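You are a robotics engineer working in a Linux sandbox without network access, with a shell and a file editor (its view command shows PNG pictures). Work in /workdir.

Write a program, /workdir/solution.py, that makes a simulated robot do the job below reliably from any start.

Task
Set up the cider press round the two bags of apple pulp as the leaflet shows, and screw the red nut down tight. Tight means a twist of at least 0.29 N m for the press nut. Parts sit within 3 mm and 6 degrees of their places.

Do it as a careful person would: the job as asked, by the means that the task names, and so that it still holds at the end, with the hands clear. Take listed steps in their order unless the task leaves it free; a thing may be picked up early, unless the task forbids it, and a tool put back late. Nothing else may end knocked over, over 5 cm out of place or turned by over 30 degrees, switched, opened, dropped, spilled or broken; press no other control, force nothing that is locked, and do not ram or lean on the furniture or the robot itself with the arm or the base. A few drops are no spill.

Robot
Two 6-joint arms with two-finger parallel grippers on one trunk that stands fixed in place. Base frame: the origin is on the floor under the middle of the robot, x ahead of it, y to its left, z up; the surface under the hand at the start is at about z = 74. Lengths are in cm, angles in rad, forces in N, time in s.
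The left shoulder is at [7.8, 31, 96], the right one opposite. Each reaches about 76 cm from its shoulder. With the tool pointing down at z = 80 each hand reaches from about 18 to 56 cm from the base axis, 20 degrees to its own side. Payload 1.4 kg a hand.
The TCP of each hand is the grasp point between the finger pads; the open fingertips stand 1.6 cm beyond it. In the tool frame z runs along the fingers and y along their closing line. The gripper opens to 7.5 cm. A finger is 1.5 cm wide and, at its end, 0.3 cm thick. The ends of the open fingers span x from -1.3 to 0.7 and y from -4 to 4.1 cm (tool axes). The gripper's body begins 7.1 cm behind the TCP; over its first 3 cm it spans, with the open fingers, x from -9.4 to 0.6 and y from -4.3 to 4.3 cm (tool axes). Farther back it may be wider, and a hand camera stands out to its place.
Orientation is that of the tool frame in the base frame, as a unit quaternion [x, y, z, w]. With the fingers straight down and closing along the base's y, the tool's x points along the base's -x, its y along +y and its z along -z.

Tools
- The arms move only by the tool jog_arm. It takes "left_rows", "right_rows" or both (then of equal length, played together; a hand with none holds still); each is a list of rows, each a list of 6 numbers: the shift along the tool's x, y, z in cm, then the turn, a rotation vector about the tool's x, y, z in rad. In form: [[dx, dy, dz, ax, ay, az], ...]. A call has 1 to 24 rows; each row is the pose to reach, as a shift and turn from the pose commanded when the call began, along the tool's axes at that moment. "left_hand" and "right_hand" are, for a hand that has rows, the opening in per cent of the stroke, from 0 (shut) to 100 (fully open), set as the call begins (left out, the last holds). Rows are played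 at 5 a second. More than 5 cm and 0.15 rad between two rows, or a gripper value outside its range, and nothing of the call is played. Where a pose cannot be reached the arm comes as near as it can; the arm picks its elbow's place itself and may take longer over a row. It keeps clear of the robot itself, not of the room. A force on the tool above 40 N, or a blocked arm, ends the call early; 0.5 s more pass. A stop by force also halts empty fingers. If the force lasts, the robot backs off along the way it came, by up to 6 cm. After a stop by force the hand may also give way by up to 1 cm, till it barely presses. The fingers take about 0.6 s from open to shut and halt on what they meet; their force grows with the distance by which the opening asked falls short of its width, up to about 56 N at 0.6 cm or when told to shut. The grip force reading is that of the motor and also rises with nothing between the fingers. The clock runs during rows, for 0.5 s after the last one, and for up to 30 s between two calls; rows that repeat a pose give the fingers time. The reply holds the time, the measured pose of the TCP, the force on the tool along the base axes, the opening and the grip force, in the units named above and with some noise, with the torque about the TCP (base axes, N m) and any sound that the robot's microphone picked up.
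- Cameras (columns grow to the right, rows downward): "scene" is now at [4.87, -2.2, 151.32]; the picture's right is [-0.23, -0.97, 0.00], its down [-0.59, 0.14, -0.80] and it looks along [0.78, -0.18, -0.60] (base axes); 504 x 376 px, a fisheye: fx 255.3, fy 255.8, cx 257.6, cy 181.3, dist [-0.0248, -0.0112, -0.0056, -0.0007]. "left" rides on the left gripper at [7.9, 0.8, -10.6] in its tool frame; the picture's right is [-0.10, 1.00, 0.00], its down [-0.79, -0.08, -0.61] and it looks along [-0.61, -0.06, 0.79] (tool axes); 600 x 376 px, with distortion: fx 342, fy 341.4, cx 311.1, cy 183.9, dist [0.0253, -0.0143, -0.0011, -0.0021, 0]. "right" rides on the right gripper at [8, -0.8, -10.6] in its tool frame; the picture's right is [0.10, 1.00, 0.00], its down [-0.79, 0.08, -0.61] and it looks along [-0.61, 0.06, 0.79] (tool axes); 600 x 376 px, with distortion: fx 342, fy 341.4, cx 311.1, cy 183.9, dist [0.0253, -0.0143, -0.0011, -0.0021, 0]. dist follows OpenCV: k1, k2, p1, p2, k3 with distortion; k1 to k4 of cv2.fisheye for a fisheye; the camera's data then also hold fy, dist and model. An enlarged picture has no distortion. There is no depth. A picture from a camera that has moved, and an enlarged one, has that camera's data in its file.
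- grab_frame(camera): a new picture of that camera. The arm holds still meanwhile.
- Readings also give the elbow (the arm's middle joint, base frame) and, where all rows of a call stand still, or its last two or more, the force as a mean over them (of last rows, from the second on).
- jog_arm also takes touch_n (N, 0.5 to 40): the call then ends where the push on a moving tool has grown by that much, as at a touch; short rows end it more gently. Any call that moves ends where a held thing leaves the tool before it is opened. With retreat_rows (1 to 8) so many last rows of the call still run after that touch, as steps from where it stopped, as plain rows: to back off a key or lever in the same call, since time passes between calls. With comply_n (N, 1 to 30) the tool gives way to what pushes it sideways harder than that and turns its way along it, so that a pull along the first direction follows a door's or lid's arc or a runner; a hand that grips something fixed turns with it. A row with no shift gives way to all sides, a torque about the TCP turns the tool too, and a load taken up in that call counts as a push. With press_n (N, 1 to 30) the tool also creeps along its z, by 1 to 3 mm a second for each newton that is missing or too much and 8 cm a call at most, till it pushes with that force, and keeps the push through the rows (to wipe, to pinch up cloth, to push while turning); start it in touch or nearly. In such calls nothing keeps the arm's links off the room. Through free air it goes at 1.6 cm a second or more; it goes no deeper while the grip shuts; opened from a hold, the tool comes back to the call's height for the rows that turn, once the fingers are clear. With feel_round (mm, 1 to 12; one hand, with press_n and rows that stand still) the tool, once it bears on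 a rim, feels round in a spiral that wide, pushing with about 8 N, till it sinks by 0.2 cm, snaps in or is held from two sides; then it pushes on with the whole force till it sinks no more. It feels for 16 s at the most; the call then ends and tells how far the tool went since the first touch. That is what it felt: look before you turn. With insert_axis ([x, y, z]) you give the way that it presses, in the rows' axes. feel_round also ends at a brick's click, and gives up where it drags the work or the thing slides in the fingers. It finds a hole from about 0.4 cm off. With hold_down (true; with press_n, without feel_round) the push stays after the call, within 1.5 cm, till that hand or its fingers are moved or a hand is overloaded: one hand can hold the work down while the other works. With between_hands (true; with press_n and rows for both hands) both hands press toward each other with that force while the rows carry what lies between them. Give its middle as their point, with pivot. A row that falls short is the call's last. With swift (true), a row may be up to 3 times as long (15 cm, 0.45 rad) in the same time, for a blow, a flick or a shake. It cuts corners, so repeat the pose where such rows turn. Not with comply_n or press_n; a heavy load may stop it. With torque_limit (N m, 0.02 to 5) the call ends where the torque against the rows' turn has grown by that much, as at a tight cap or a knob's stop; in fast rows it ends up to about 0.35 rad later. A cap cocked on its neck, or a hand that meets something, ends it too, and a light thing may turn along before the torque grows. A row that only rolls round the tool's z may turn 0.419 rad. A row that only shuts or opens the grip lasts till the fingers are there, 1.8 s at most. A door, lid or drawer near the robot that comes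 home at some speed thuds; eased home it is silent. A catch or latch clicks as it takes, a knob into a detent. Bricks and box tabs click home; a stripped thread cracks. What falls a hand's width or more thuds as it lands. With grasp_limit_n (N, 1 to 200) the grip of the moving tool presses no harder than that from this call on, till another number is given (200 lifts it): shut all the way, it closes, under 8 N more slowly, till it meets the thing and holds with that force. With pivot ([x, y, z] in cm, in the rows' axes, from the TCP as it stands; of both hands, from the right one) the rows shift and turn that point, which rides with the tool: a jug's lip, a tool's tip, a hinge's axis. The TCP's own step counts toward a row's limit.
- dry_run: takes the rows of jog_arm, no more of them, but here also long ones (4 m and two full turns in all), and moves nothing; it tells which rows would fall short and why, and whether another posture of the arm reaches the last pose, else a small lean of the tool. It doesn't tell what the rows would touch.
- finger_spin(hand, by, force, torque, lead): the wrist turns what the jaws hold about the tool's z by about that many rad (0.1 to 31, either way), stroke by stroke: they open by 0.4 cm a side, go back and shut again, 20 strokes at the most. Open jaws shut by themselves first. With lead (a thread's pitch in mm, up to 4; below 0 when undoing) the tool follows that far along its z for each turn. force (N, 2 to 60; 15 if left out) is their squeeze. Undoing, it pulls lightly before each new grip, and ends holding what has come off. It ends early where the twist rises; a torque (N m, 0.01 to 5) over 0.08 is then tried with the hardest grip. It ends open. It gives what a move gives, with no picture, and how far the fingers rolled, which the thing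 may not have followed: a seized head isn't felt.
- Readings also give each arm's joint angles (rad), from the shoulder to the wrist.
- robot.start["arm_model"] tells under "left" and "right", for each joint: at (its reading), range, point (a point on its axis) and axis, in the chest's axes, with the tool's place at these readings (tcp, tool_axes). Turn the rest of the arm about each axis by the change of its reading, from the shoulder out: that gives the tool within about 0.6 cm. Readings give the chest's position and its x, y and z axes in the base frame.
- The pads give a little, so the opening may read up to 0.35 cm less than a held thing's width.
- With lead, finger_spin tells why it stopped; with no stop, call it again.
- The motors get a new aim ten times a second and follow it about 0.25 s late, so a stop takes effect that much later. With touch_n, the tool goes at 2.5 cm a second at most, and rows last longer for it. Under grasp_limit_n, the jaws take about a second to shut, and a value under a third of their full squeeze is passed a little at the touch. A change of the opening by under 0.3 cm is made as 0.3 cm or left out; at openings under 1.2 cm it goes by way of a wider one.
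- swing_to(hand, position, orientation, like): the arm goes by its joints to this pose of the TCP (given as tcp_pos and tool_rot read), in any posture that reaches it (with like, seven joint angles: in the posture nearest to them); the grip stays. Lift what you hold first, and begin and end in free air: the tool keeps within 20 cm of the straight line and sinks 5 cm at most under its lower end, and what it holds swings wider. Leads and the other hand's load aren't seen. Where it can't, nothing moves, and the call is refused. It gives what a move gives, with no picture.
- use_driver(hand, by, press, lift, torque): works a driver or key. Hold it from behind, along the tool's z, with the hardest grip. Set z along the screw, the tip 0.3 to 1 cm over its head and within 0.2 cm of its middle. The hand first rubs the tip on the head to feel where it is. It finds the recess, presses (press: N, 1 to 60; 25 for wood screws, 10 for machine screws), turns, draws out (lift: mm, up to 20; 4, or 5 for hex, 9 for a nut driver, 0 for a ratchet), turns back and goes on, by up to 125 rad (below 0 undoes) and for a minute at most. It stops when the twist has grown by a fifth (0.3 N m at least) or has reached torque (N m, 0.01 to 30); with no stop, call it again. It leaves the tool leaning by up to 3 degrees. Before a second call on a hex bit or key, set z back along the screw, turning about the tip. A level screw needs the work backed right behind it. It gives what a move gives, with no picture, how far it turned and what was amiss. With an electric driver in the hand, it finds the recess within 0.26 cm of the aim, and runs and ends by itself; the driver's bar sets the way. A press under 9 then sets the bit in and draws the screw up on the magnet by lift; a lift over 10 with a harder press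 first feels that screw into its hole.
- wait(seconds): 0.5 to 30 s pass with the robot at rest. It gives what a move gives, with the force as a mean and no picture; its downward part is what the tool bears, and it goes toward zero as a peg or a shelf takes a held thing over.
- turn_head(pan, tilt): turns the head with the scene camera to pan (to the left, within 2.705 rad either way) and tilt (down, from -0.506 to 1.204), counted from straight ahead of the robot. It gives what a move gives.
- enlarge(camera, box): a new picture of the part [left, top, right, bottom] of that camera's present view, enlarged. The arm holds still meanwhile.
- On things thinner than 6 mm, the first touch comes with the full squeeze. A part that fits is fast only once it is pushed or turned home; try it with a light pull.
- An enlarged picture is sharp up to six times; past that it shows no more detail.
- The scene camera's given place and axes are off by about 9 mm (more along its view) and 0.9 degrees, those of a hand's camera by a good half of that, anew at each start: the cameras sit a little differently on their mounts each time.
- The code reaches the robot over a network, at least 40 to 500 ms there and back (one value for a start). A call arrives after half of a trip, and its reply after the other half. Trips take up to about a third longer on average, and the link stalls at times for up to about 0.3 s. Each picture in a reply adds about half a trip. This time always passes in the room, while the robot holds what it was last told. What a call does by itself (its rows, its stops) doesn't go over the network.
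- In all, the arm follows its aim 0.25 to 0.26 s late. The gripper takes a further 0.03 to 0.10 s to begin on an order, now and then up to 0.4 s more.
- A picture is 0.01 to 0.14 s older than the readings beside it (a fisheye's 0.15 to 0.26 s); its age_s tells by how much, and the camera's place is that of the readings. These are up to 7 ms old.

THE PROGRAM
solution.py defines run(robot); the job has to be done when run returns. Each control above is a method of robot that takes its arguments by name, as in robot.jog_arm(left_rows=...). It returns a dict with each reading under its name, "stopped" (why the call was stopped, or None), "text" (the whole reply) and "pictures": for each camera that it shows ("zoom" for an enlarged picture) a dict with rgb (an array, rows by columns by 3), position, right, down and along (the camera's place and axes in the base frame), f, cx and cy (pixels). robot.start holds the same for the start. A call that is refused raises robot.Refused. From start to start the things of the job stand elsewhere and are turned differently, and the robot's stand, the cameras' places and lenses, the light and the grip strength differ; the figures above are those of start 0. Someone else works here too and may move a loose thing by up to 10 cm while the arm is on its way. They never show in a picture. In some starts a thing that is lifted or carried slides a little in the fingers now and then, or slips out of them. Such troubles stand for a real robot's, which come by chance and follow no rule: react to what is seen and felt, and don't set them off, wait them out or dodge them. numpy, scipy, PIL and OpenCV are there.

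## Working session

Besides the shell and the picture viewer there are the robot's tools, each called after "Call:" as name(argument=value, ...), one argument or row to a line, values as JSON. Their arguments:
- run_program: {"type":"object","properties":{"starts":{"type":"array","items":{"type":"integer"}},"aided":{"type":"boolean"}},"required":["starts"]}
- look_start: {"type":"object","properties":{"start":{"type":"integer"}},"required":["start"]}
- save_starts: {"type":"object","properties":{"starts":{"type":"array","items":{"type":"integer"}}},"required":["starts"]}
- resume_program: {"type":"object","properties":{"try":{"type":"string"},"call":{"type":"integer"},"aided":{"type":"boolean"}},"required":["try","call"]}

Start 0 reads:
clock: 0.0
left_tcp_pos: [27.57, 44.48, 98.58]
left_tool_rot: [-0.002, 1.0, 0.011, 0.0]
left_force: [-0.5, 0.1, 0.0]
left_moment: [0.01, -0.01, -0.02]
left_gripper_width: 7.5
left_gripper_force: 0.0
left_joint angles: [-0.497, 0.087, 0.0, 1.712, 1.332, 1.592, -0.494]
left_elbow: [9.79, 32.0, 122.3]
right_tcp_pos: [30.17, -14.0, 98.86]
right_tool_rot: [-0.003, 1.0, 0.004, -0.001]
right_force: [-0.4, -0.1, 0.2]
right_moment: [0.02, -0.02, 0.01]
right_gripper_width: 7.5
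right_gripper_force: 0.1
right_joint angles: [0.506, 0.211, 0.0, 1.559, 1.372, 1.564, 0.503]
right_elbow: [12.62, -26.31, 121.79]
chest position: [-0.01, 0.01, 96.0]
chest axes: [[1.0, 0.0004, 0.0], [-0.0004, 1.0, 0.0], [0.0, 0.0, 1.0]]
head pan, tilt: [-0.229, 0.644]
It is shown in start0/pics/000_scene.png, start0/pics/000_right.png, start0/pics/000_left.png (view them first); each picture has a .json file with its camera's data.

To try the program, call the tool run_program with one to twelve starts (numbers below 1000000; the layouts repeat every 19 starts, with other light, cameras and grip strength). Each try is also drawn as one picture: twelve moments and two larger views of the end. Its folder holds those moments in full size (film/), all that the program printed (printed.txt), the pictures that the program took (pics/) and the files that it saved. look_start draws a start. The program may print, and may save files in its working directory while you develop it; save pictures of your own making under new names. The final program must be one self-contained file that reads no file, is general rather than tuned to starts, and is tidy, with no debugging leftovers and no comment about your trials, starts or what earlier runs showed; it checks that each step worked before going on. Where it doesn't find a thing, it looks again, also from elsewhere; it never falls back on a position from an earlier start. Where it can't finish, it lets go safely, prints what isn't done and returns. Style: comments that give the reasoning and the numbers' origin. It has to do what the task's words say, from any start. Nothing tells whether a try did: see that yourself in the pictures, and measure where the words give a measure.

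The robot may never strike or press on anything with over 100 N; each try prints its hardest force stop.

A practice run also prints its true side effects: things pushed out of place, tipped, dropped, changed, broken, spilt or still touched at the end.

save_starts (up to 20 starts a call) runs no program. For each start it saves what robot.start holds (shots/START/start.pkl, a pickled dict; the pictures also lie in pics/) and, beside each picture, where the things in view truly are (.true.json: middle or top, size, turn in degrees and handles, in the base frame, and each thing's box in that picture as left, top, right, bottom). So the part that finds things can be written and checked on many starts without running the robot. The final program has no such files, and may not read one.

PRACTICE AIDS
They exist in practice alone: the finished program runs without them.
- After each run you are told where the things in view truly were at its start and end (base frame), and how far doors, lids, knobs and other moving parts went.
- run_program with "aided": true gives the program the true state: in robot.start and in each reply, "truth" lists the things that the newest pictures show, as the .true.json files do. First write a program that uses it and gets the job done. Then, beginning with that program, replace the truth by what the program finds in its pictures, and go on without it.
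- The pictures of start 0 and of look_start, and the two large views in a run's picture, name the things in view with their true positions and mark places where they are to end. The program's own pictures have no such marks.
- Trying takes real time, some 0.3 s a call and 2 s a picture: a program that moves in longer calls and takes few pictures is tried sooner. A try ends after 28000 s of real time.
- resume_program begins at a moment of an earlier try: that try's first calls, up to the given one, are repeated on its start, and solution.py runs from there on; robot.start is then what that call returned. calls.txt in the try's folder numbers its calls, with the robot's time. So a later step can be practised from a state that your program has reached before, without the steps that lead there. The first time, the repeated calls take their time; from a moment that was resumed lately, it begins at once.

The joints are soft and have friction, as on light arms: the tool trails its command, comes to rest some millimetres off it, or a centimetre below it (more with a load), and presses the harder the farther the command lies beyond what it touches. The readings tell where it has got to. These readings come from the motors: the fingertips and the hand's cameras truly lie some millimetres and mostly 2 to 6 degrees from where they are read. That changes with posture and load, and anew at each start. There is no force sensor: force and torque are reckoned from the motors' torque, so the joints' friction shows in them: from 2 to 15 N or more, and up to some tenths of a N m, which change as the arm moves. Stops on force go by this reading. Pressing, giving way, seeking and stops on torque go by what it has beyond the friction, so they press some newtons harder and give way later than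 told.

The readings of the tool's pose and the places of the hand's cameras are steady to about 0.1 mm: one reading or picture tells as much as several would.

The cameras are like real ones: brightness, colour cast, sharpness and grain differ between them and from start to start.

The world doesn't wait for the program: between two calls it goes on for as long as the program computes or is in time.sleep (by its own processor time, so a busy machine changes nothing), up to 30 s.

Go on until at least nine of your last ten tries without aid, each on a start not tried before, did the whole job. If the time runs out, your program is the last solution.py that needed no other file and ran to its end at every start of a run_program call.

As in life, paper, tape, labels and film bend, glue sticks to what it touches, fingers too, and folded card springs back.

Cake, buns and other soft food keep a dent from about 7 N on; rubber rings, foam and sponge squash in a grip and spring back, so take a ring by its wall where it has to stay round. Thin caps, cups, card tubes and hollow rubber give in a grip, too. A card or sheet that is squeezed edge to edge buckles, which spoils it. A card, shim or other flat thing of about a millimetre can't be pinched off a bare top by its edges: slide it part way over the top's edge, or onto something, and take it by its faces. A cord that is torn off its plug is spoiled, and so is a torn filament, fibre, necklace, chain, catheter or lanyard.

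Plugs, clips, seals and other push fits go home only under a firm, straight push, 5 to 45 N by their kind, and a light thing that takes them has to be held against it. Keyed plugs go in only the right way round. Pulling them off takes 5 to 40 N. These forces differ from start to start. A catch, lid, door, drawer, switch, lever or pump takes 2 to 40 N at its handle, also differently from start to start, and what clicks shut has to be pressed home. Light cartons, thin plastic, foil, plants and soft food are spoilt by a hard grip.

```bash
cd /workdir; ls -laR . | head -50; cat start0/pics/*.json; nproc; free -g; python3 -c "import cv2, scipy, numpy; print(cv2.__version__, scipy.__version__, numpy.__version__)"
```

```text
.:
total 16
drwxr-xr-x  4 agent agent 4096 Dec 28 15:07 .
drwxr-xr-x 22 root  root  4096 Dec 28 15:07 ..
drwxr-xr-x  2 agent agent 4096 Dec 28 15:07 pics
drwxr-xr-x  3 agent agent 4096 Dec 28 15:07 start0

./pics:
total 8
drwxr-xr-x 2 agent agent 4096 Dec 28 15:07 .
drwxr-xr-x 4 agent agent 4096 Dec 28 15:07 ..

./start0:
total 12
drwxr-xr-x 3 agent agent 4096 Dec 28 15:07 .
drwxr-xr-x 4 agent agent 4096 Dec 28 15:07 ..
drwxr-xr-x 2 agent agent 4096 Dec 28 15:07 pics

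./start0/pics:
total 1020
drwxr-xr-x 2 agent agent   4096 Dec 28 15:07 .
drwxr-xr-x 3 agent agent   4096 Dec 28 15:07 ..
-rw-r--r-- 1 agent agent    274 Jan  1  1970 000_left.json
-rw-r--r-- 1 agent agent 343590 Jan  1  1970 000_left.png
-rw-r--r-- 1 agent agent    277 Jan  1  1970 000_right.json
-rw-r--r-- 1 agent agent 371159 Jan  1  1970 000_right.png
-rw-r--r-- 1 agent agent    273 Jan  1  1970 000_scene.json
-rw-r--r-- 1 agent agent 306797 Jan  1  1970 000_scene.png
{"position": [19.66, 44.9, 109.25], "right": [0.0937, 0.9953, 0.0224], "down": [0.7867, -0.0878, 0.611], "along": [0.6101, -0.0397, -0.7913], "f": 342.0, "cx": 311.1, "cy": 183.9, "fy": 341.4, "dist": [0.0253, -0.0143, -0.0011, -0.0021, 0], "model": "radial", "age_s": 0.03}{"position": [22.33, -14.87, 109.53], "right": [-0.1022, 0.9948, 0.0073], "down": [0.7869, 0.0764, 0.6124], "along": [0.6086, 0.0684, -0.7905], "f": 342.0, "cx": 311.1, "cy": 183.9, "fy": 341.4, "dist": [0.0253, -0.0143, -0.0011, -0.0021, 0], "model": "radial", "age_s": 0.033}{"position": [4.87, -2.2, 151.32], "right": [-0.2268, -0.9739, 0.0], "down": [-0.5851, 0.1363, -0.7994], "along": [0.7786, -0.1813, -0.6008], "f": 255.3, "cx": 257.6, "cy": 181.3, "fy": 255.8, "dist": [-0.0248, -0.0112, -0.0056, -0.0007], "model": "fisheye", "age_s": 0.18}2
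               total        used        free      shared  buff/cache   available
Mem:               3           0           3           0           0           3
Swap:              0           0           0
4.12.0 1.16.1 2.3.5
```

View /workdir/start0/pics/000_scene.png

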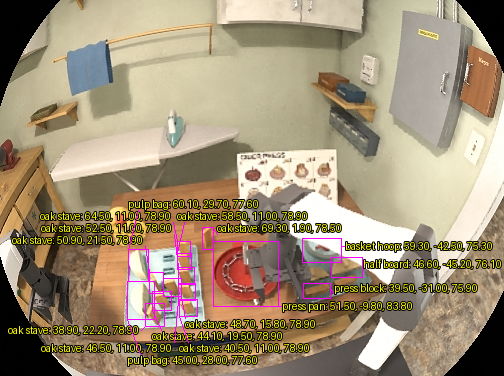

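View /workdir/start0/pics/000_right.png

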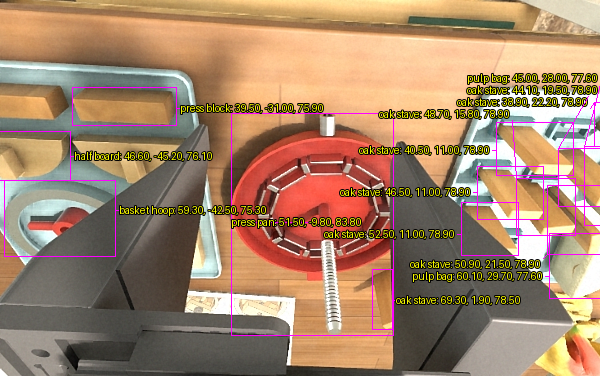

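View /workdir/start0/pics/000_left.png

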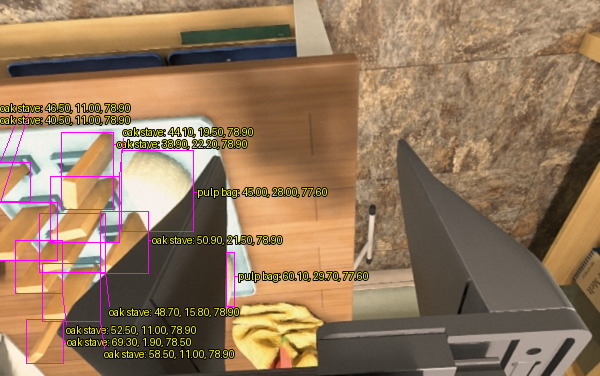

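Call:
save_starts(
  starts=[0,1,2,3,4,5,6,7,8,9,10,11,12,13,14,15,16,17,18],
)

```text
shots/0: start.pkl, pics/000_scene.true.json, pics/000_right.true.json, pics/000_left.true.json
shots/1: start.pkl, pics/000_scene.true.json, pics/000_right.true.json, pics/000_left.true.json
shots/2: start.pkl, pics/000_scene.true.json, pics/000_right.true.json, pics/000_left.true.json
shots/3: start.pkl, pics/000_scene.true.json, pics/000_right.true.json, pics/000_left.true.json
shots/4: start.pkl, pics/000_scene.true.json, pics/000_right.true.json, pics/000_left.true.json
shots/5: start.pkl, pics/000_scene.true.json, pics/000_right.true.json, pics/000_left.true.json
shots/6: start.pkl, pics/000_scene.true.json, pics/000_right.true.json, pics/000_left.true.json
shots/7: start.pkl, pics/000_scene.true.json, pics/000_right.true.json, pics/000_left.true.json
shots/8: start.pkl, pics/000_scene.true.json, pics/000_right.true.json, pics/000_left.true.json
shots/9: start.pkl, pics/000_scene.true.json, pics/000_right.true.json, pics/000_left.true.json
shots/10: start.pkl, pics/000_scene.true.json, pics/000_right.true.json, pics/000_left.true.json
shots/11: start.pkl, pics/000_scene.true.json, pics/000_right.true.json, pics/000_left.true.json
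shots/12: start.pkl, pics/000_scene.true.json, pics/000_right.true.json, pics/000_left.true.json
shots/13: start.pkl, pics/000_scene.true.json, pics/000_right.true.json, pics/000_left.true.json
shots/14: start.pkl, pics/000_scene.true.json, pics/000_right.true.json, pics/000_left.true.json
shots/15: start.pkl, pics/000_scene.true.json, pics/000_right.true.json, pics/000_left.true.json
shots/16: start.pkl, pics/000_scene.true.json, pics/000_right.true.json, pics/000_left.true.json
shots/17: start.pkl, pics/000_scene.true.json, pics/000_right.true.json, pics/000_left.true.json
shots/18: start.pkl, pics/000_scene.true.json, pics/000_right.true.json, pics/000_left.true.json
```

```bash
cd /workdir; ls -R . | head -60
```

```text
.:
pics
shots
start0

./pics:

./shots:
0
1
10
11
12
13
14
15
16
17
18
2
3
4
5
6
7
8
9

./shots/0:
pics
start.pkl

./shots/0/pics:
000_left.json
000_left.png
000_left.true.json
000_right.json
000_right.png
000_right.true.json
000_scene.json
000_scene.png
000_scene.true.json

./shots/1:
pics
start.pkl

./shots/1/pics:
000_left.json
000_left.png
000_left.true.json
000_right.json
000_right.png
000_right.true.json
000_scene.json
000_scene.png
000_scene.true.json

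./shots/10:
pics
```

```bash
cd /workdir; python3 -c "
import json,pickle
d=json.load(open('shots/0/pics/000_scene.true.json'))
print(type(d))
for t in (d if isinstance(d,list) else d.items()): print(t)
s=pickle.load(open('shots/0/start.pkl','rb'))
for k,v in s.items():
    if k=='pictures':
        for c,p in v.items(): print(c,{a:(b if a!='rgb' else b.shape) for a,b in p.items()})
    else: print(k,':',v)
"
```

```text
<class 'dict'>
('time_s', 0.0)
('things', [{'name': 'press pan', 'centre': [51.5, -9.8, 83.8], 'size': [22.4, 26.0, 19.7], 'yaw': -87.0, 'tilt': 0, 'foot_top_z': [74.0, 93.7], 'box': [213, 241, 278, 306]}, {'name': 'oak stave', 'centre': [48.7, 15.8, 78.9], 'size': [3.5, 1.2, 9.0], 'yaw': -80.0, 'tilt': 0, 'foot_top_z': [74.4, 83.4], 'box': [163, 278, 181, 296]}, {'name': 'oak stave', 'centre': [38.9, 22.2, 78.9], 'size': [3.5, 1.2, 9.0], 'yaw': 156.0, 'tilt': 0, 'foot_top_z': [74.4, 83.4], 'box': [145, 303, 164, 326]}, {'name': 'oak stave', 'centre': [50.9, 21.5, 78.9], 'size': [3.5, 1.2, 9.0], 'yaw': -156.0, 'tilt': 0, 'foot_top_z': [74.4, 83.4], 'box': [149, 272, 163, 293]}, {'name': 'oak stave', 'centre': [44.1, 19.5, 78.9], 'size': [3.5, 1.2, 9.0], 'yaw': 100.0, 'tilt': 0, 'foot_top_z': [74.4, 83.4], 'box': [152, 291, 171, 310]}, {'name': 'oak stave', 'centre': [69.3, 1.9, 78.5], 'size': [3.5, 1.2, 9.0], 'yaw': -50.0, 'tilt': 0, 'foot_top_z': [74.0, 83.0], 'box': [202, 227, 213, 249]}, {'name': 'oak stave', 'centre': [40.5, 11.0, 78.9], 'size': [3.5, 1.2, 9.0], 'yaw': -90.0, 'tilt': 0, 'foot_top_z': [74.4, 83.4], 'box': [179, 299, 197, 316]}, {'name': 'oak stave', 'centre': [46.5, 11.0, 78.9], 'size': [3.5, 1.2, 9.0], 'yaw': -90.0, 'tilt': 0, 'foot_top_z': [74.4, 83.4], 'box': [178, 283, 195, 300]}, {'name': 'oak stave', 'centre': [52.5, 11.0, 78.9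], 'size': [3.5, 1.2, 9.0], 'yaw': -90.0, 'tilt': 0, 'foot_top_z': [74.4, 83.4], 'box': [178, 267, 194, 284]}, {'name': 'oak stave', 'centre': [58.5, 11.0, 78.9], 'size': [3.5, 1.2, 9.0], 'yaw': -90.0, 'tilt': 0, 'foot_top_z': [74.4, 83.4], 'box': [177, 253, 191, 269]}, {'name': 'oak stave', 'centre': [64.5, 11.0, 78.9], 'size': [3.5, 1.2, 9.0], 'yaw': -90.0, 'tilt': 0, 'foot_top_z': [74.4, 83.4], 'box': [177, 241, 190, 256]}, {'name': 'basket hoop', 'centre': [59.3, -42.5, 75.3], 'size': [16.9, 16.9, 1.8], 'yaw': -90.0, 'tilt': 0, 'foot_top_z': [74.4, 76.2], 'box': [302, 238, 341, 262]}, {'name': 'pulp bag', 'centre': [60.1, 29.7, 77.6], 'size': [11.4, 4.8, 6.5], 'yaw': 14.0, 'tilt': 0, 'foot_top_z': [74.4, 80.9], 'box': [128, 249, 148, 281]}, {'name': 'half board', 'centre': [46.6, -45.2, 76.1], 'size': [12.4, 5.4, 3.4], 'yaw': -90.0, 'tilt': 0, 'foot_top_z': [74.4, 77.8], 'box': [331, 257, 362, 277]}, {'name': 'press block', 'centre': [39.5, -31.0, 75.9], 'size': [2.4, 8.6, 3.0], 'yaw': 0.0, 'tilt': 0, 'foot_top_z': [74.4, 77.4], 'box': [303, 283, 330, 298]}, {'name': 'pulp bag', 'centre': [45.0, 28.0, 77.6], 'size': [11.4, 4.8, 6.5], 'yaw': 0.0, 'tilt': 0, 'foot_top_z': [74.4, 80.9], 'box': [127, 281, 154, 319]}])
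stopped : None
text : clock: 0.0
left_tcp_pos: [27.57, 44.48, 98.58]
left_tool_rot: [-0.002, 1.0, 0.011, 0.0]
left_force: [-0.5, 0.1, 0.0]
left_moment: [0.01, -0.01, -0.02]
left_gripper_width: 7.5
left_gripper_force: 0.0
left_joint angles: [-0.497, 0.087, 0.0, 1.712, 1.332, 1.592, -0.494]
left_elbow: [9.79, 32.0, 122.3]
right_tcp_pos: [30.17, -14.0, 98.86]
right_tool_rot: [-0.003, 1.0, 0.004, -0.001]
right_force: [-0.4, -0.1, 0.2]
right_moment: [0.02, -0.02, 0.01]
right_gripper_width: 7.5
right_gripper_force: 0.1
right_joint angles: [0.506, 0.211, 0.0, 1.559, 1.372, 1.564, 0.503]
right_elbow: [12.62, -26.31, 121.79]
chest position: [-0.01, 0.01, 96.0]
chest axes: [[1.0, 0.0004, 0.0], [-0.0004, 1.0, 0.0], [0.0, 0.0, 1.0]]
head pan, tilt: [-0.229, 0.644]
clock : 0.0
left_tcp_pos : [27.57, 44.48, 98.58]
left_tool_rot : [-0.002, 1.0, 0.011, 0.0]
left_force : [-0.5, 0.1, 0.0]
left_moment : [0.01, -0.01, -0.02]
left_gripper_width : 7.5
left_gripper_force : 0.0
left_joint angles : [-0.497, 0.087, 0.0, 1.712, 1.332, 1.592, -0.494]
left_elbow : [9.79, 32.0, 122.3]
right_tcp_pos : [30.17, -14.0, 98.86]
right_tool_rot : [-0.003, 1.0, 0.004, -0.001]
right_force : [-0.4, -0.1, 0.2]
right_moment : [0.02, -0.02, 0.01]
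right_gripper_width : 7.5
right_gripper_force : 0.1
right_joint angles : [0.506, 0.211, 0.0, 1.559, 1.372, 1.564, 0.503]
right_elbow : [12.62, -26.31, 121.79]
chest position : [-0.01, 0.01, 96.0]
chest axes : [[1.0, 0.0004, 0.0], [-0.0004, 1.0, 0.0], [0.0, 0.0, 1.0]]
head pan, tilt : [-0.229, 0.644]
scene {'position': array([  4.87,  -2.2 , 151.32]), 'right': array([-0.2268, -0.9739,  0.    ]), 'down': array([-0.5851,  0.1363, -0.7994]), 'along': array([ 0.7786, -0.1813, -0.6008]), 'f': 255.3, 'cx': 257.6, 'cy': 181.3, 'fy': 255.8, 'dist': array([-0.0248, -0.0112, -0.0056, -0.0007]), 'model': 'fisheye', 'age_s': 0.18, 'rgb': (376, 504, 3)}
right {'position': array([ 22.33, -14.87, 109.53]), 'right': array([-0.1022,  0.9948,  0.0073]), 'down': array([0.7869, 0.0764, 0.6124]), 'along': array([ 0.6086,  0.0684, -0.7905]), 'f': 342.0, 'cx': 311.1, 'cy': 183.9, 'fy': 341.4, 'dist': array([ 0.0253, -0.0143, -0.0011, -0.0021,  0.    ]), 'model': 'radial', 'age_s': 0.033, 'rgb': (376, 600, 3)}
left {'position': array([ 19.66,  44.9 , 109.25]), 'right': array([0.0937, 0.9953, 0.0224]), 'down': array([ 0.7867, -0.0878,  0.611 ]), 'along': array([ 0.6101, -0.0397, -0.7913]), 'f': 342.0, 'cx': 311.1, 'cy': 183.9, 'fy': 341.4, 'dist': array([ 0.0253, -0.0143, -0.0011, -0.0021,  0.    ]), 'model': 'radial', 'age_s': 0.03, 'rgb': (376, 600, 3)}
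arm_model : {'left': {'at': [-0.4969, 0.08674, 0.00017, 1.71287, 1.33204, 1.59122, -0.49358], 'range': [[-2.58309, 3.01942], [-1.53589, 2.05949], [0.0, 0.0], [0.03491, 3.05433], [-1.53589, 1.53589], [0.03491, 3.10669], [-2.05949, 2.05949]], 'point': [[6.0, 30.0, -4.09], [7.76, 30.95, 0.0], [7.76, 30.95, 0.0], [9.77, 32.04, 26.3], [31.94, 44.06, 26.59], [35.48, 45.98, 19.23], [32.0, 44.18, 15.66]], 'axis': [[0.0, 0.0, -1.0], [-0.4767, 0.8791, 0.0], [0.0, 0.0, 0.0], [-0.4767, 0.8791, 0.0], [-0.4767, 0.8791, 0.0], [0.879, 0.4767, 0.0101], [0.0009, -0.0229, 0.9997]], 'slides': [False, False, False, False, False, False, False], 'tcp': [27.59, 44.47, 2.57], 'tool_axes': [[-1.0, -0.0034, 0.0008], [-0.0033, 0.9997, 0.0229], [-0.0009, 0.0229, -0.9997]]}, 'right': {'at': [0.50649, 0.21031, 0.0, 1.55788, 1.37148, 1.56312, 0.50248], 'range': [[-2.58309, 3.01942], [-1.53589, 2.05949], [0.0, 0.0], [0.03491, 3.05433], [-1.53589, 1.53589], [0.03491, 3.10669], [-2.05949, 2.05949]], 'point': [[6.0, -30.0, -4.09], [7.75, -29.03, 0.0], [7.75, -29.03, 0.0], [12.57, -26.35, 25.82], [34.6, -14.13, 26.9], [38.07, -12.2, 19.5], [34.61, -14.09, 15.97]], 'axis': [[0.0, 0.0, 1.0], [-0.4852, 0.8744, 0.0], [0.0, 0.0, 0.0], [-0.4852, 0.8744, 0.0], [-0.4852, 0.8744, 0.0], [-0.8744, -0.4852, -0.0019], [-0.0021, 0.0076, -1.0]], 'slides': [False, False, False, False, False, False, False], 'tcp': [30.18, -14.01, 2.88], 'tool_axes': [[-1.0, -0.0041, 0.002], [-0.0041, 1.0, 0.0076], [-0.0021, 0.0076, -1.0]]}}
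```

```bash
cd /workdir; python3 -c "
from PIL import Image
W=Image.new('RGB',(504*4,376*3))
for i in range(12): W.paste(Image.open(f'shots/{i}/pics/000_scene.png'),((i%4)*504,(i//4)*376))
W.save('pics/m1.png')
W=Image.new('RGB',(504*4,376*2))
for i in range(12,19): W.paste(Image.open(f'shots/{i}/pics/000_scene.png'),(((i-12)%4)*504,((i-12)//4)*376))
W.save('pics/m2.png')
"
```

```text
(no output)
```

View /workdir/pics/m1.png

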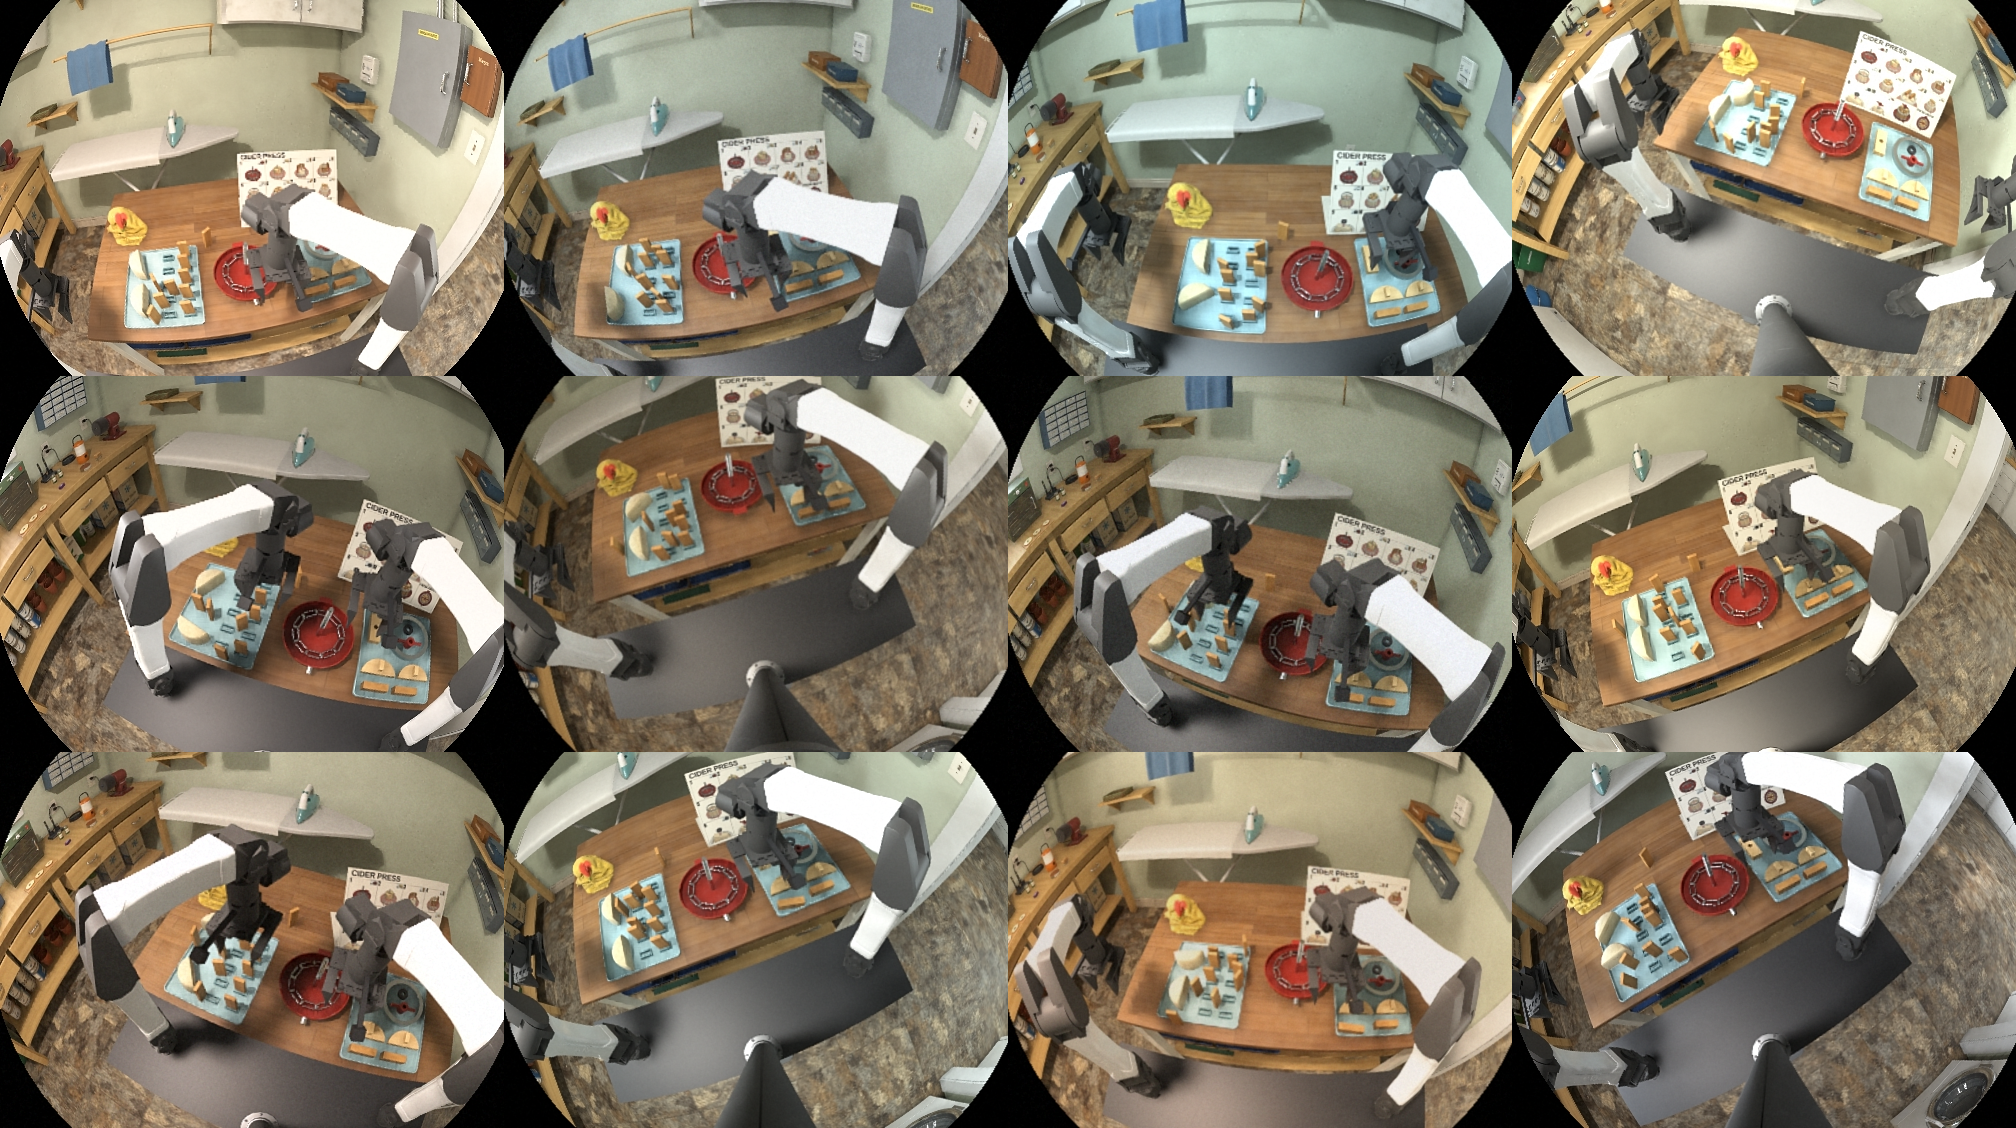

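```bash
cd /workdir; cat > tab.py <<'E'
import json,pickle
for i in range(19):
    seen={}
    for c in ('scene','left','right'):
        d=json.load(open(f'shots/{i}/pics/000_{c}.true.json'))
        for t in d['things']:
            seen[(t['name'],tuple(t['centre']))]=t
    s=pickle.load(open(f'shots/{i}/start.pkl','rb'))
    print('==',i,s['chest position'],s['chest axes'][0],s['left_tcp_pos'],s['right_tcp_pos'])
    by={}
    for (n,c),t in seen.items(): by.setdefault(n,[]).append(t)
    for n,l in sorted(by.items()):
        if i in(3,) : print('  ',n,l[0]['size'],l[0]['foot_top_z'],{k:v for k,v in l[0].items() if k not in('name','centre','size','yaw','tilt','foot_top_z','box')})
        if i in (2,3,4) or n in('oak stave','pulp bag','press pan'): print('  ',n,' '.join('(%g,%g,%g)'%(*t['centre'][:2],t['yaw'])+('T' if t['foot_top_z'][0]<74.2 else '') for t in l))
E
python3 tab.py
```

```text
== 0 [-0.01, 0.01, 96.0] [1.0, 0.0004, 0.0] [27.57, 44.48, 98.58] [30.17, -14.0, 98.86]
   oak stave (48.7,15.8,-80) (38.9,22.2,156) (50.9,21.5,-156) (44.1,19.5,100) (69.3,1.9,-50)T (40.5,11,-90) (46.5,11,-90) (52.5,11,-90) (58.5,11,-90) (64.5,11,-90)
   press pan (51.5,-9.8,-87)T
   pulp bag (60.1,29.7,14) (45,28,0)
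== 1 [0.01, 0.0, 95.99] [1.0, 0.0004, 0.0] [24.83, 48.24, 102.12] [26.44, -7.14, 98.86]
   oak stave (48.9,32.1,-158) (38.1,27.7,122) (44.7,27.5,109) (53.3,27.2,-92) (59.3,27,-92) (35,20.8,-92) (43.4,18.5,-104) (38.7,22.6,-133) (53,20.2,-92) (55.7,22.1,85)
   press pan (47.8,-0.2,-89)T
   pulp bag (55.1,37.1,-2) (38.5,39.7,-169)
== 2 [-0.01, -0.01, 96.0] [1.0, 0.0, 0.0] [29.44, 40.89, 98.62] [29.57, -25.94, 101.77]
   basket hoop (44.3,-47.5,-90)
   half board (31.6,-50.2,-90)
   oak stave (23.1,12,67) (31.5,13,-90) (37.5,13,-90) (40.8,14.5,-117) (55.4,-3.7,66)T (25.5,6,-90) (28.9,3.6,58) (40.7,3.6,81) (43.5,6,-90) (47.6,3.7,118)
   press block (24.5,-36,0)
   press pan (38.1,-14,-94)T
   pulp bag (45,23,0) (31.4,23.1,-55)
== 3 [-0.01, -0.01, 95.99] [1.0, 0.0004, 0.0] [25.05, 47.85, 98.63] [27.45, -44.72, 100.74]
   basket hoop [16.9, 16.9, 1.8] [74.4, 76.2] {}
   basket hoop (59.3,-32.5,-90)
   half board [12.4, 5.4, 3.4] [74.4, 77.8] {}
   half board (46.6,-35.2,-90)
   oak stave [3.5, 1.2, 9.0] [74.4, 83.4] {}
   oak stave (44.4,25.4,-15) (40.6,37.7,47) (38.1,30.6,68) (58.5,28,-90) (64.5,28,-90) (43.5,20.2,-91) (46.5,21,-90) (54.8,20.8,110) (49.5,19.5,-70) (71,15.3,-177)T
   press block [2.4, 8.6, 3.0] [74.4, 77.4] {}
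   press block (39.5,-21,0)
   press pan [22.4, 26.0, 19.7] [74.0, 93.7] {}
   press pan (56.7,0,-94)T
   pulp bag [11.4, 4.8, 6.5] [74.4, 80.9] {}
   pulp bag (61.5,34.4,174) (51.3,41.7,-5)
== 4 [-0.01, -0.0, 95.98] [1.0, 0.0, 0.0] [31.16, 11.86, 98.91] [30.98, -12.24, 98.91]
   basket hoop (44.3,-37.5,-90)
   half board (31.6,-40.2,-90)
   oak stave (35.2,34,-93) (22.2,20.7,83) (34.1,29.3,-163) (42.2,19.9,8) (46.7,22.7,-99) (25.5,16,-90) (33.4,18.6,135) (37.5,16,-90) (43.5,16,-90) (55.6,6.5,25)T
   press block (24.5,-26,0)
   press pan (37,-4.5,-90)T
   pulp bag (44.7,35.4,-30) (25,32.4,76)
== 5 [0.01, 0.01, 96.0] [1.0, 0.0, 0.0] [26.76, 45.37, 98.75] [28.94, -16.69, 101.88]
   oak stave (38.6,19.8,-98) (42.5,15.9,67) (52,23,3) (46.9,35.9,177)T (67.6,15.1,73) (40.5,11,-90) (46.5,11,-90) (52.5,11,-90) (49.9,13.8,93) (64.5,11,-90)
   press pan (57,-8.4,88)T
   pulp bag (61.8,27.6,-53) (45,28,0)
== 6 [0.0, 0.01, 96.0] [1.0, 0.0004, 0.0] [31.92, 23.31, 98.89] [26.82, -4.81, 98.89]
   oak stave (31.5,37.2,155) (42.8,39.3,-100) (41.9,51.4,-111)T (38.8,38.7,13) (52.7,32.2,-91) (28.6,25.5,-91) (34.6,25.4,-91) (40.6,25.3,-91) (44,26.8,-114) (63.7,19,93)T
   press pan (42.9,4.4,-92)T
   pulp bag (49.7,41.5,64) (30,44.5,169)
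== 7 [0.01, 0.01, 96.01] [1.0, 0.0004, 0.0] [28.81, 42.21, 98.68] [31.48, -23.92, 98.9]
   oak stave (50.1,30.4,-176)T (41.5,13,-90) (50.2,13.6,-81) (53.5,13,-90) (66.1,-2.8,-91)T (32.8,5.5,131) (41.5,6,-90) (46.9,9.4,-175) (53.5,6,-90) (62.4,12.6,-71)
   press pan (46,-14.5,-88)T
   pulp bag (55,23,0) (42,23.7,0)
== 8 [-0.01, 0.01, 95.99] [1.0, 0.0, 0.0] [28.29, 18.07, 102.43] [26.39, -7.38, 98.87]
   oak stave (24.8,30.4,176) (40.8,31,72) (41.9,41.4,8) (34.4,28.5,107) (46.5,25.2,-88) (25.2,20.4,-91) (31.2,20.2,-91) (37.2,20.1,-91) (43.2,19.9,-91) (62.2,13.1,-37)T
   press pan (39.7,-0.9,-90)T
   pulp bag (51.1,37.4,-82) (28.1,37.6,36)
== 9 [0.0, -0.02, 95.99] [1.0, 0.0004, 0.0] [26.09, 47.0, 102.22] [29.66, -15.29, 98.89]
   oak stave (43.6,24.2,-101) (40.5,24.5,-91) (52.3,28.8,-7) (52.5,24.3,-91) (56.1,21.5,104) (34.4,17.5,-91) (40.4,17.5,-91) (46.4,17.4,-91) (52.4,17.3,-91) (67,11.3,6)T
   press pan (46.6,-3.3,-86)T
   pulp bag (54.1,34.3,-1) (36,32.1,1)
== 10 [-0.02, 0.01, 95.99] [1.0, 0.0, 0.0] [26.32, 45.82, 98.69] [31.21, -11.87, 98.89]
   oak stave (42.3,26.4,153) (30.3,31,-86)T (47.5,23,-90) (53.5,23,-90) (56.2,23.5,-93) (50.5,13.9,74) (39.2,19.2,167) (46.4,13.1,156) (53.5,16,-90) (61.5,13.1,-164)
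   press pan (53.2,-6,-90)T
   pulp bag (53.4,32.8,99) (40,33,0)
== 11 [-0.01, 0.01, 96.0] [1.0, 0.0, 0.0] [27.53, 44.47, 98.66] [33.55, -20.8, 98.88]
   oak stave (31.8,27.2,-28) (48.6,19.7,-134) (36.5,15.7,96) (37.3,24.5,120) (71.7,6.1,124)T (30.8,9.2,87) (48.5,12.1,-95) (45.3,11.6,-89) (51.3,11.7,-89) (57.3,11.7,-89)
   press pan (46.4,-10.6,-87)T
   pulp bag (54.9,30,-51) (43.2,29,-90)
== 12 [0.01, -0.0, 96.03] [1.0, 0.0004, 0.0] [27.23, 44.48, 98.61] [30.56, -13.36, 98.87]
   oak stave (22.4,15.4,105) (39.8,16.8,-78) (28.2,18.9,67) (39.6,33.2,176) (54.6,1.2,49)T (40.5,11.9,-85) (31.5,11,-90) (37.5,11,-90) (43.5,11,-90) (44.8,14.9,173)
   press pan (36.4,-11,-90)T
   pulp bag (49.1,28.5,-144) (26.9,27.8,16)
== 13 [-0.0, -0.0, 95.99] [1.0, 0.0, 0.0] [28.85, 42.63, 98.56] [27.2, -19.4, 102.98]
   oak stave (44.2,18.3,-123) (48.6,17.1,-55) (51.9,14.8,-90) (37.4,19.1,-83) (76.8,1.7,57)T (39.9,7.8,-90) (45.9,7.8,-90) (49.7,7.2,106) (57.9,7.8,-90) (61.5,8.7,69)
   press pan (51.7,-15.6,-94)T
   pulp bag (59.4,24.8,0) (44.4,24.7,0)
== 14 [-0.02, -0.01, 96.01] [1.0, 0.0004, 0.0] [29.31, 16.14, 102.57] [26.69, -6.0, 98.87]
   oak stave (40.6,36.5,-72) (25.7,33.9,140) (32.1,33.6,0) (38.1,32.3,-8) (49.5,28,-90) (25.5,21,-90) (40,22.6,91) (35.8,14.7,137)T (43.5,21,-90) (55.2,12,-170)T
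   press pan (39,1,-90)T
   pulp bag (49.3,38.1,-61) (29.9,39.6,4)
== 15 [0.01, 0.0, 95.97] [1.0, 0.0004, 0.0] [31.38, 11.46, 99.04] [28.78, -17.02, 98.97]
   oak stave (33,35.5,160)T (31.5,18,-90) (35.6,20.2,-108) (43.4,22.1,124) (49.5,18,-90) (25.5,11,-90) (40,13.9,114) (35.6,14.6,151) (43.5,11,-90) (52.7,14.6,-91)
   press pan (42.1,-7.8,86)T
   pulp bag (45,28,0) (30,28,0)
== 16 [0.0, -0.01, 96.0] [1.0, 0.0, 0.0] [34.11, 26.89, 98.88] [26.67, -6.17, 101.14]
   oak stave (23.2,35.6,37) (29,51.1,-11)T (36.7,48.1,-179) (38.2,37.9,174) (49.5,33,-90) (25.5,26,-90) (31.5,26,-90) (37.5,26,-90) (35.9,20.2,150)T (52.7,26.1,-90)
   press pan (40.6,4.7,-87)T
   pulp bag (50.9,43.3,-96) (30,43,0)
== 17 [-0.0, -0.01, 95.98] [1.0, 0.0, 0.0] [30.19, 14.12, 102.83] [30.82, -12.57, 98.95]
   oak stave (45.8,30.2,-19) (35.8,23.5,-91) (44.7,25.8,-126) (36.6,33.6,38) (53.8,23.3,-91) (29.7,16.6,-91) (35.7,16.5,-91) (43.9,15.6,97) (47.7,16.4,-91) (65,11.1,13)T
   press pan (40.3,-2.2,-94)T
   pulp bag (52,36.1,171) (28.5,34.7,73)
== 18 [0.01, -0.01, 95.99] [1.0, 0.0, 0.0] [26.09, 7.88, 98.9] [27.17, -19.39, 103.31]
   oak stave (20.4,22.3,59) (26.5,18,-90) (29.9,20,-70) (37.2,22.7,160) (44.5,18,-90) (20.5,11,-90) (26.5,11,-90) (23.6,12.2,98) (38.5,11,-90) (46.9,13.3,-30)
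   press pan (32.2,-8.6,-88)T
   pulp bag (40,28,0) (25,28,0)
```

```bash
cd /workdir; cat > solution.py <<'E'
import numpy as np
from PIL import Image
def run(robot):
    print(dir(robot))
    r=robot.enlarge(camera='scene', box=[325,25,450,145])
    print(r['text']); print({k:v for k,v in r['pictures']['zoom'].items() if k!='rgb'}, r['pictures']['zoom']['rgb'].shape, r['pictures'].keys())
    for b in ([335,28,400,85],[385,45,450,100],[325,60,390,120],[370,80,440,140],[285,95,355,165],[340,115,430,225],[180,65,290,170]):
        r=robot.enlarge(camera='scene', box=b)
        print(r['clock'])
E
```

```text
(no output)
```

Call:
run_program(
  starts=[3],
  aided=true,
)

```text
start 3: the program crashed; ended at 0 s after 2 calls; force stops 0; side effects: none; picture: runs/002_start3/film.png
truly, at the start (base frame, cm): press pan middle [56.7, 0.0, 83.8], turned -94.0 degrees; oak stave middle [44.4, 25.4, 78.9], turned -15.0 degrees; oak stave middle [40.6, 37.7, 78.9], turned 47.0 degrees; oak stave middle [38.1, 30.6, 78.9], turned 68.0 degrees; oak stave middle [58.5, 28.0, 78.9], turned -90.0 degrees; oak stave middle [64.5, 28.0, 78.9], turned -90.0 degrees; oak stave middle [43.5, 20.2, 78.9], turned -91.0 degrees; oak stave middle [46.5, 21.0, 78.9], turned -90.0 degrees; oak stave middle [54.8, 20.8, 78.9], turned 110.0 degrees; oak stave middle [49.5, 19.5, 78.9], turned -70.0 degrees; oak stave middle [71.0, 15.3, 78.5], turned -177.0 degrees; basket hoop middle [59.3, -32.5, 75.3], turned -90.0 degrees; pulp bag middle [61.5, 34.4, 77.6], turned 174.0 degrees; half board middle [46.6, -35.2, 76.1], turned -90.0 degrees; press block middle [39.5, -21.0, 75.9], turned 0.0 degrees; pulp bag middle [51.3, 41.7, 77.6], turned -5.0 degrees
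truly, at the end (base frame, cm): press pan middle [56.7, 0.0, 83.8], turned -94.0 degrees; oak stave middle [44.4, 25.4, 78.9], turned -15.0 degrees; oak stave middle [40.6, 37.7, 78.9], turned 47.0 degrees; oak stave middle [38.1, 30.6, 78.9], turned 68.0 degrees; oak stave middle [58.5, 28.0, 78.9], turned -90.0 degrees; oak stave middle [64.5, 28.0, 78.9], turned -90.0 degrees; oak stave middle [43.5, 20.2, 78.9], turned -91.0 degrees; oak stave middle [46.5, 21.0, 78.9], turned -90.0 degrees; oak stave middle [54.8, 20.8, 78.9], turned 110.0 degrees; oak stave middle [49.5, 19.5, 78.9], turned -70.0 degrees; oak stave middle [71.0, 15.3, 78.5], turned -177.0 degrees; basket hoop middle [59.3, -32.5, 75.3], turned -90.0 degrees; pulp bag middle [61.5, 34.4, 77.6], turned 174.0 degrees; half board middle [46.6, -35.2, 76.1], turned -90.0 degrees; press block middle [39.5, -21.0, 75.9], turned 0.0 degrees; pulp bag middle [51.3, 41.7, 77.6], turned -5.0 degrees
['Refused', '__class__', '__delattr__', '__dict__', '__dir__', '__doc__', '__eq__', '__firstlineno__', '__format__', '__ge__', '__getattr__', '__getattribute__', '__getstate__', '__gt__', '__hash__', '__init__', '__init_subclass__', '__le__', '__lt__', '__module__', '__ne__', '__new__', '__reduce__', '__reduce_ex__', '__repr__', '__setattr__', '__sizeof__', '__static_attributes__', '__str__', '__subclasshook__', '__weakref__', '_answer', '_n', 'start']
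2.02 times; it has an f, cx and cy of its own
{'position': array([  1.42,   2.22, 147.09]), 'right': array([ 0.3475, -0.9377,  0.    ]), 'down': array([-0.8589, -0.3183, -0.4012]), 'along': array([ 0.3762,  0.1394, -0.916 ]), 'f': 515.1, 'cx': -140.7, 'cy': 550.9, 'age_s': 0.23} (504, 504, 3) dict_keys(['zoom'])
Traceback (most recent call last):
  File "solution.py", line 9, in run
    print(r['clock'])
          ~^^^^^^^^^
KeyError: 'clock'
```

```bash
cd /workdir; cat > solution.py <<'E'
import numpy as np
def run(robot):
    for b in ([325,25,450,145],[335,28,400,85],[385,45,450,100],[325,60,390,120],[370,80,440,140],[285,95,355,165],[340,115,430,225],[180,65,290,170]):
        r=robot.enlarge(camera='scene', box=b)
        print(r['text'], r['pictures']['zoom']['rgb'].shape, r.keys())
E
```

```text
(no output)
```

Call:
run_program(
  starts=[3],
)

```text
start 3: the program ran to its end; ended at 2 s after 8 calls; force stops 0; side effects: none; picture: runs/003_start3/film.png
truly, at the start (base frame, cm): press pan middle [56.7, 0.0, 83.8], turned -94.0 degrees; oak stave middle [44.4, 25.4, 78.9], turned -15.0 degrees; oak stave middle [40.6, 37.7, 78.9], turned 47.0 degrees; oak stave middle [38.1, 30.6, 78.9], turned 68.0 degrees; oak stave middle [58.5, 28.0, 78.9], turned -90.0 degrees; oak stave middle [64.5, 28.0, 78.9], turned -90.0 degrees; oak stave middle [43.5, 20.2, 78.9], turned -91.0 degrees; oak stave middle [46.5, 21.0, 78.9], turned -90.0 degrees; oak stave middle [54.8, 20.8, 78.9], turned 110.0 degrees; oak stave middle [49.5, 19.5, 78.9], turned -70.0 degrees; oak stave middle [71.0, 15.3, 78.5], turned -177.0 degrees; basket hoop middle [59.3, -32.5, 75.3], turned -90.0 degrees; pulp bag middle [61.5, 34.4, 77.6], turned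 174.0 degrees; half board middle [46.6, -35.2, 76.1], turned -90.0 degrees; press block middle [39.5, -21.0, 75.9], turned 0.0 degrees; pulp bag middle [51.3, 41.7, 77.6], turned -5.0 degrees
truly, at the end (base frame, cm): press pan middle [56.7, 0.0, 83.8], turned -94.0 degrees; oak stave middle [44.4, 25.4, 78.9], turned -15.0 degrees; oak stave middle [40.6, 37.7, 78.9], turned 47.0 degrees; oak stave middle [38.1, 30.6, 78.9], turned 68.0 degrees; oak stave middle [58.5, 28.0, 78.9], turned -90.0 degrees; oak stave middle [64.5, 28.0, 78.9], turned -90.0 degrees; oak stave middle [43.5, 20.2, 78.9], turned -91.0 degrees; oak stave middle [46.5, 21.0, 78.9], turned -90.0 degrees; oak stave middle [54.8, 20.8, 78.9], turned 110.0 degrees; oak stave middle [49.5, 19.5, 78.9], turned -70.0 degrees; oak stave middle [71.0, 15.3, 78.5], turned -177.0 degrees; basket hoop middle [59.3, -32.5, 75.3], turned -90.0 degrees; pulp bag middle [61.5, 34.4, 77.6], turned 174.0 degrees; half board middle [46.6, -35.2, 76.1], turned -90.0 degrees; press block middle [39.5, -21.0, 75.9], turned 0.0 degrees; pulp bag middle [51.3, 41.7, 77.6], turned -5.0 degrees
2.02 times; it has an f, cx and cy of its own (504, 504, 3) dict_keys(['stopped', 'text', '2.02 times; it has an f, cx and cy of its own', 'pictures'])
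4.61 times; it has an f, cx and cy of its own (504, 504, 3) dict_keys(['stopped', 'text', '4.61 times; it has an f, cx and cy of its own', 'pictures'])
3.36 times; it has an f, cx and cy of its own (504, 504, 3) dict_keys(['stopped', 'text', '3.36 times; it has an f, cx and cy of its own', 'pictures'])
5.43 times; it has an f, cx and cy of its own (504, 504, 3) dict_keys(['stopped', 'text', '5.43 times; it has an f, cx and cy of its own', 'pictures'])
4.01 times; it has an f, cx and cy of its own (504, 504, 3) dict_keys(['stopped', 'text', '4.01 times; it has an f, cx and cy of its own', 'pictures'])
6.28 times; it has an f, cx and cy of its own (504, 504, 3) dict_keys(['stopped', 'text', '6.28 times; it has an f, cx and cy of its own', 'pictures'])
3.69 times; it has an f, cx and cy of its own (504, 504, 3) dict_keys(['stopped', 'text', '3.69 times; it has an f, cx and cy of its own', 'pictures'])
4.11 times; it has an f, cx and cy of its own (504, 504, 3) dict_keys(['stopped', 'text', '4.11 times; it has an f, cx and cy of its own', 'pictures'])
```

```bash
cd /workdir; ls runs/003_start3 runs/003_start3/*; cat runs/003_start3/calls.txt; cat > mont.py <<'E'
import sys
from PIL import Image, ImageDraw
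def mont(files,out,cols,scale=1.0):
    ims=[Image.open(f).convert('RGB') for f in files]
    ims=[i.resize((int(i.width*scale),int(i.height*scale)),Image.LANCZOS) for i in ims]
    w=max(i.width for i in ims);h=max(i.height for i in ims)
    rows=(len(ims)+cols-1)//cols
    W=Image.new('RGB',(w*cols,h*rows))
    d=ImageDraw.Draw(W)
    for k,i in enumerate(ims):
        W.paste(i,((k%cols)*w,(k//cols)*h)); d.text(((k%cols)*w+2,(k//cols)*h+2),files[k].split('/')[-1],fill=(255,255,0))
    W.save(out)
if __name__=='__main__':
    mont(sys.argv[4:],sys.argv[1],int(sys.argv[2]),float(sys.argv[3]))
E
python3 mont.py pics/m.png 3 1.2 $(ls runs/003_start3/pics/*zoom*.png | head -6)
```

```text
runs/003_start3/calls.txt
runs/003_start3/film.png
runs/003_start3/printed.txt
runs/003_start3/solution.py

runs/003_start3:
calls.txt
film
film.png
pics
printed.txt
solution.py

runs/003_start3/film:
00_0s.png
01_0s.png
02_0s.png
03_0s.png
04_0s.png
05_0s.png
06_2s.png
07_2s.png
08_2s.png
09_2s.png
10_2s.png
11_2s.png

runs/003_start3/pics:
000_left.json
000_left.png
000_right.json
000_right.png
000_scene.json
000_scene.png
001_zoom.json
001_zoom.png
002_zoom.json
002_zoom.png
003_zoom.json
003_zoom.png
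004_zoom.json
004_zoom.png
005_zoom.json
005_zoom.png
006_zoom.json
006_zoom.png
007_zoom.json
007_zoom.png
008_zoom.json
008_zoom.png
1 0.1 s enlarge
2 0.3 s enlarge
3 0.5 s enlarge
4 0.7 s enlarge
5 0.8 s enlarge
6 1.0 s enlarge
7 1.2 s enlarge
8 1.4 s enlarge
```

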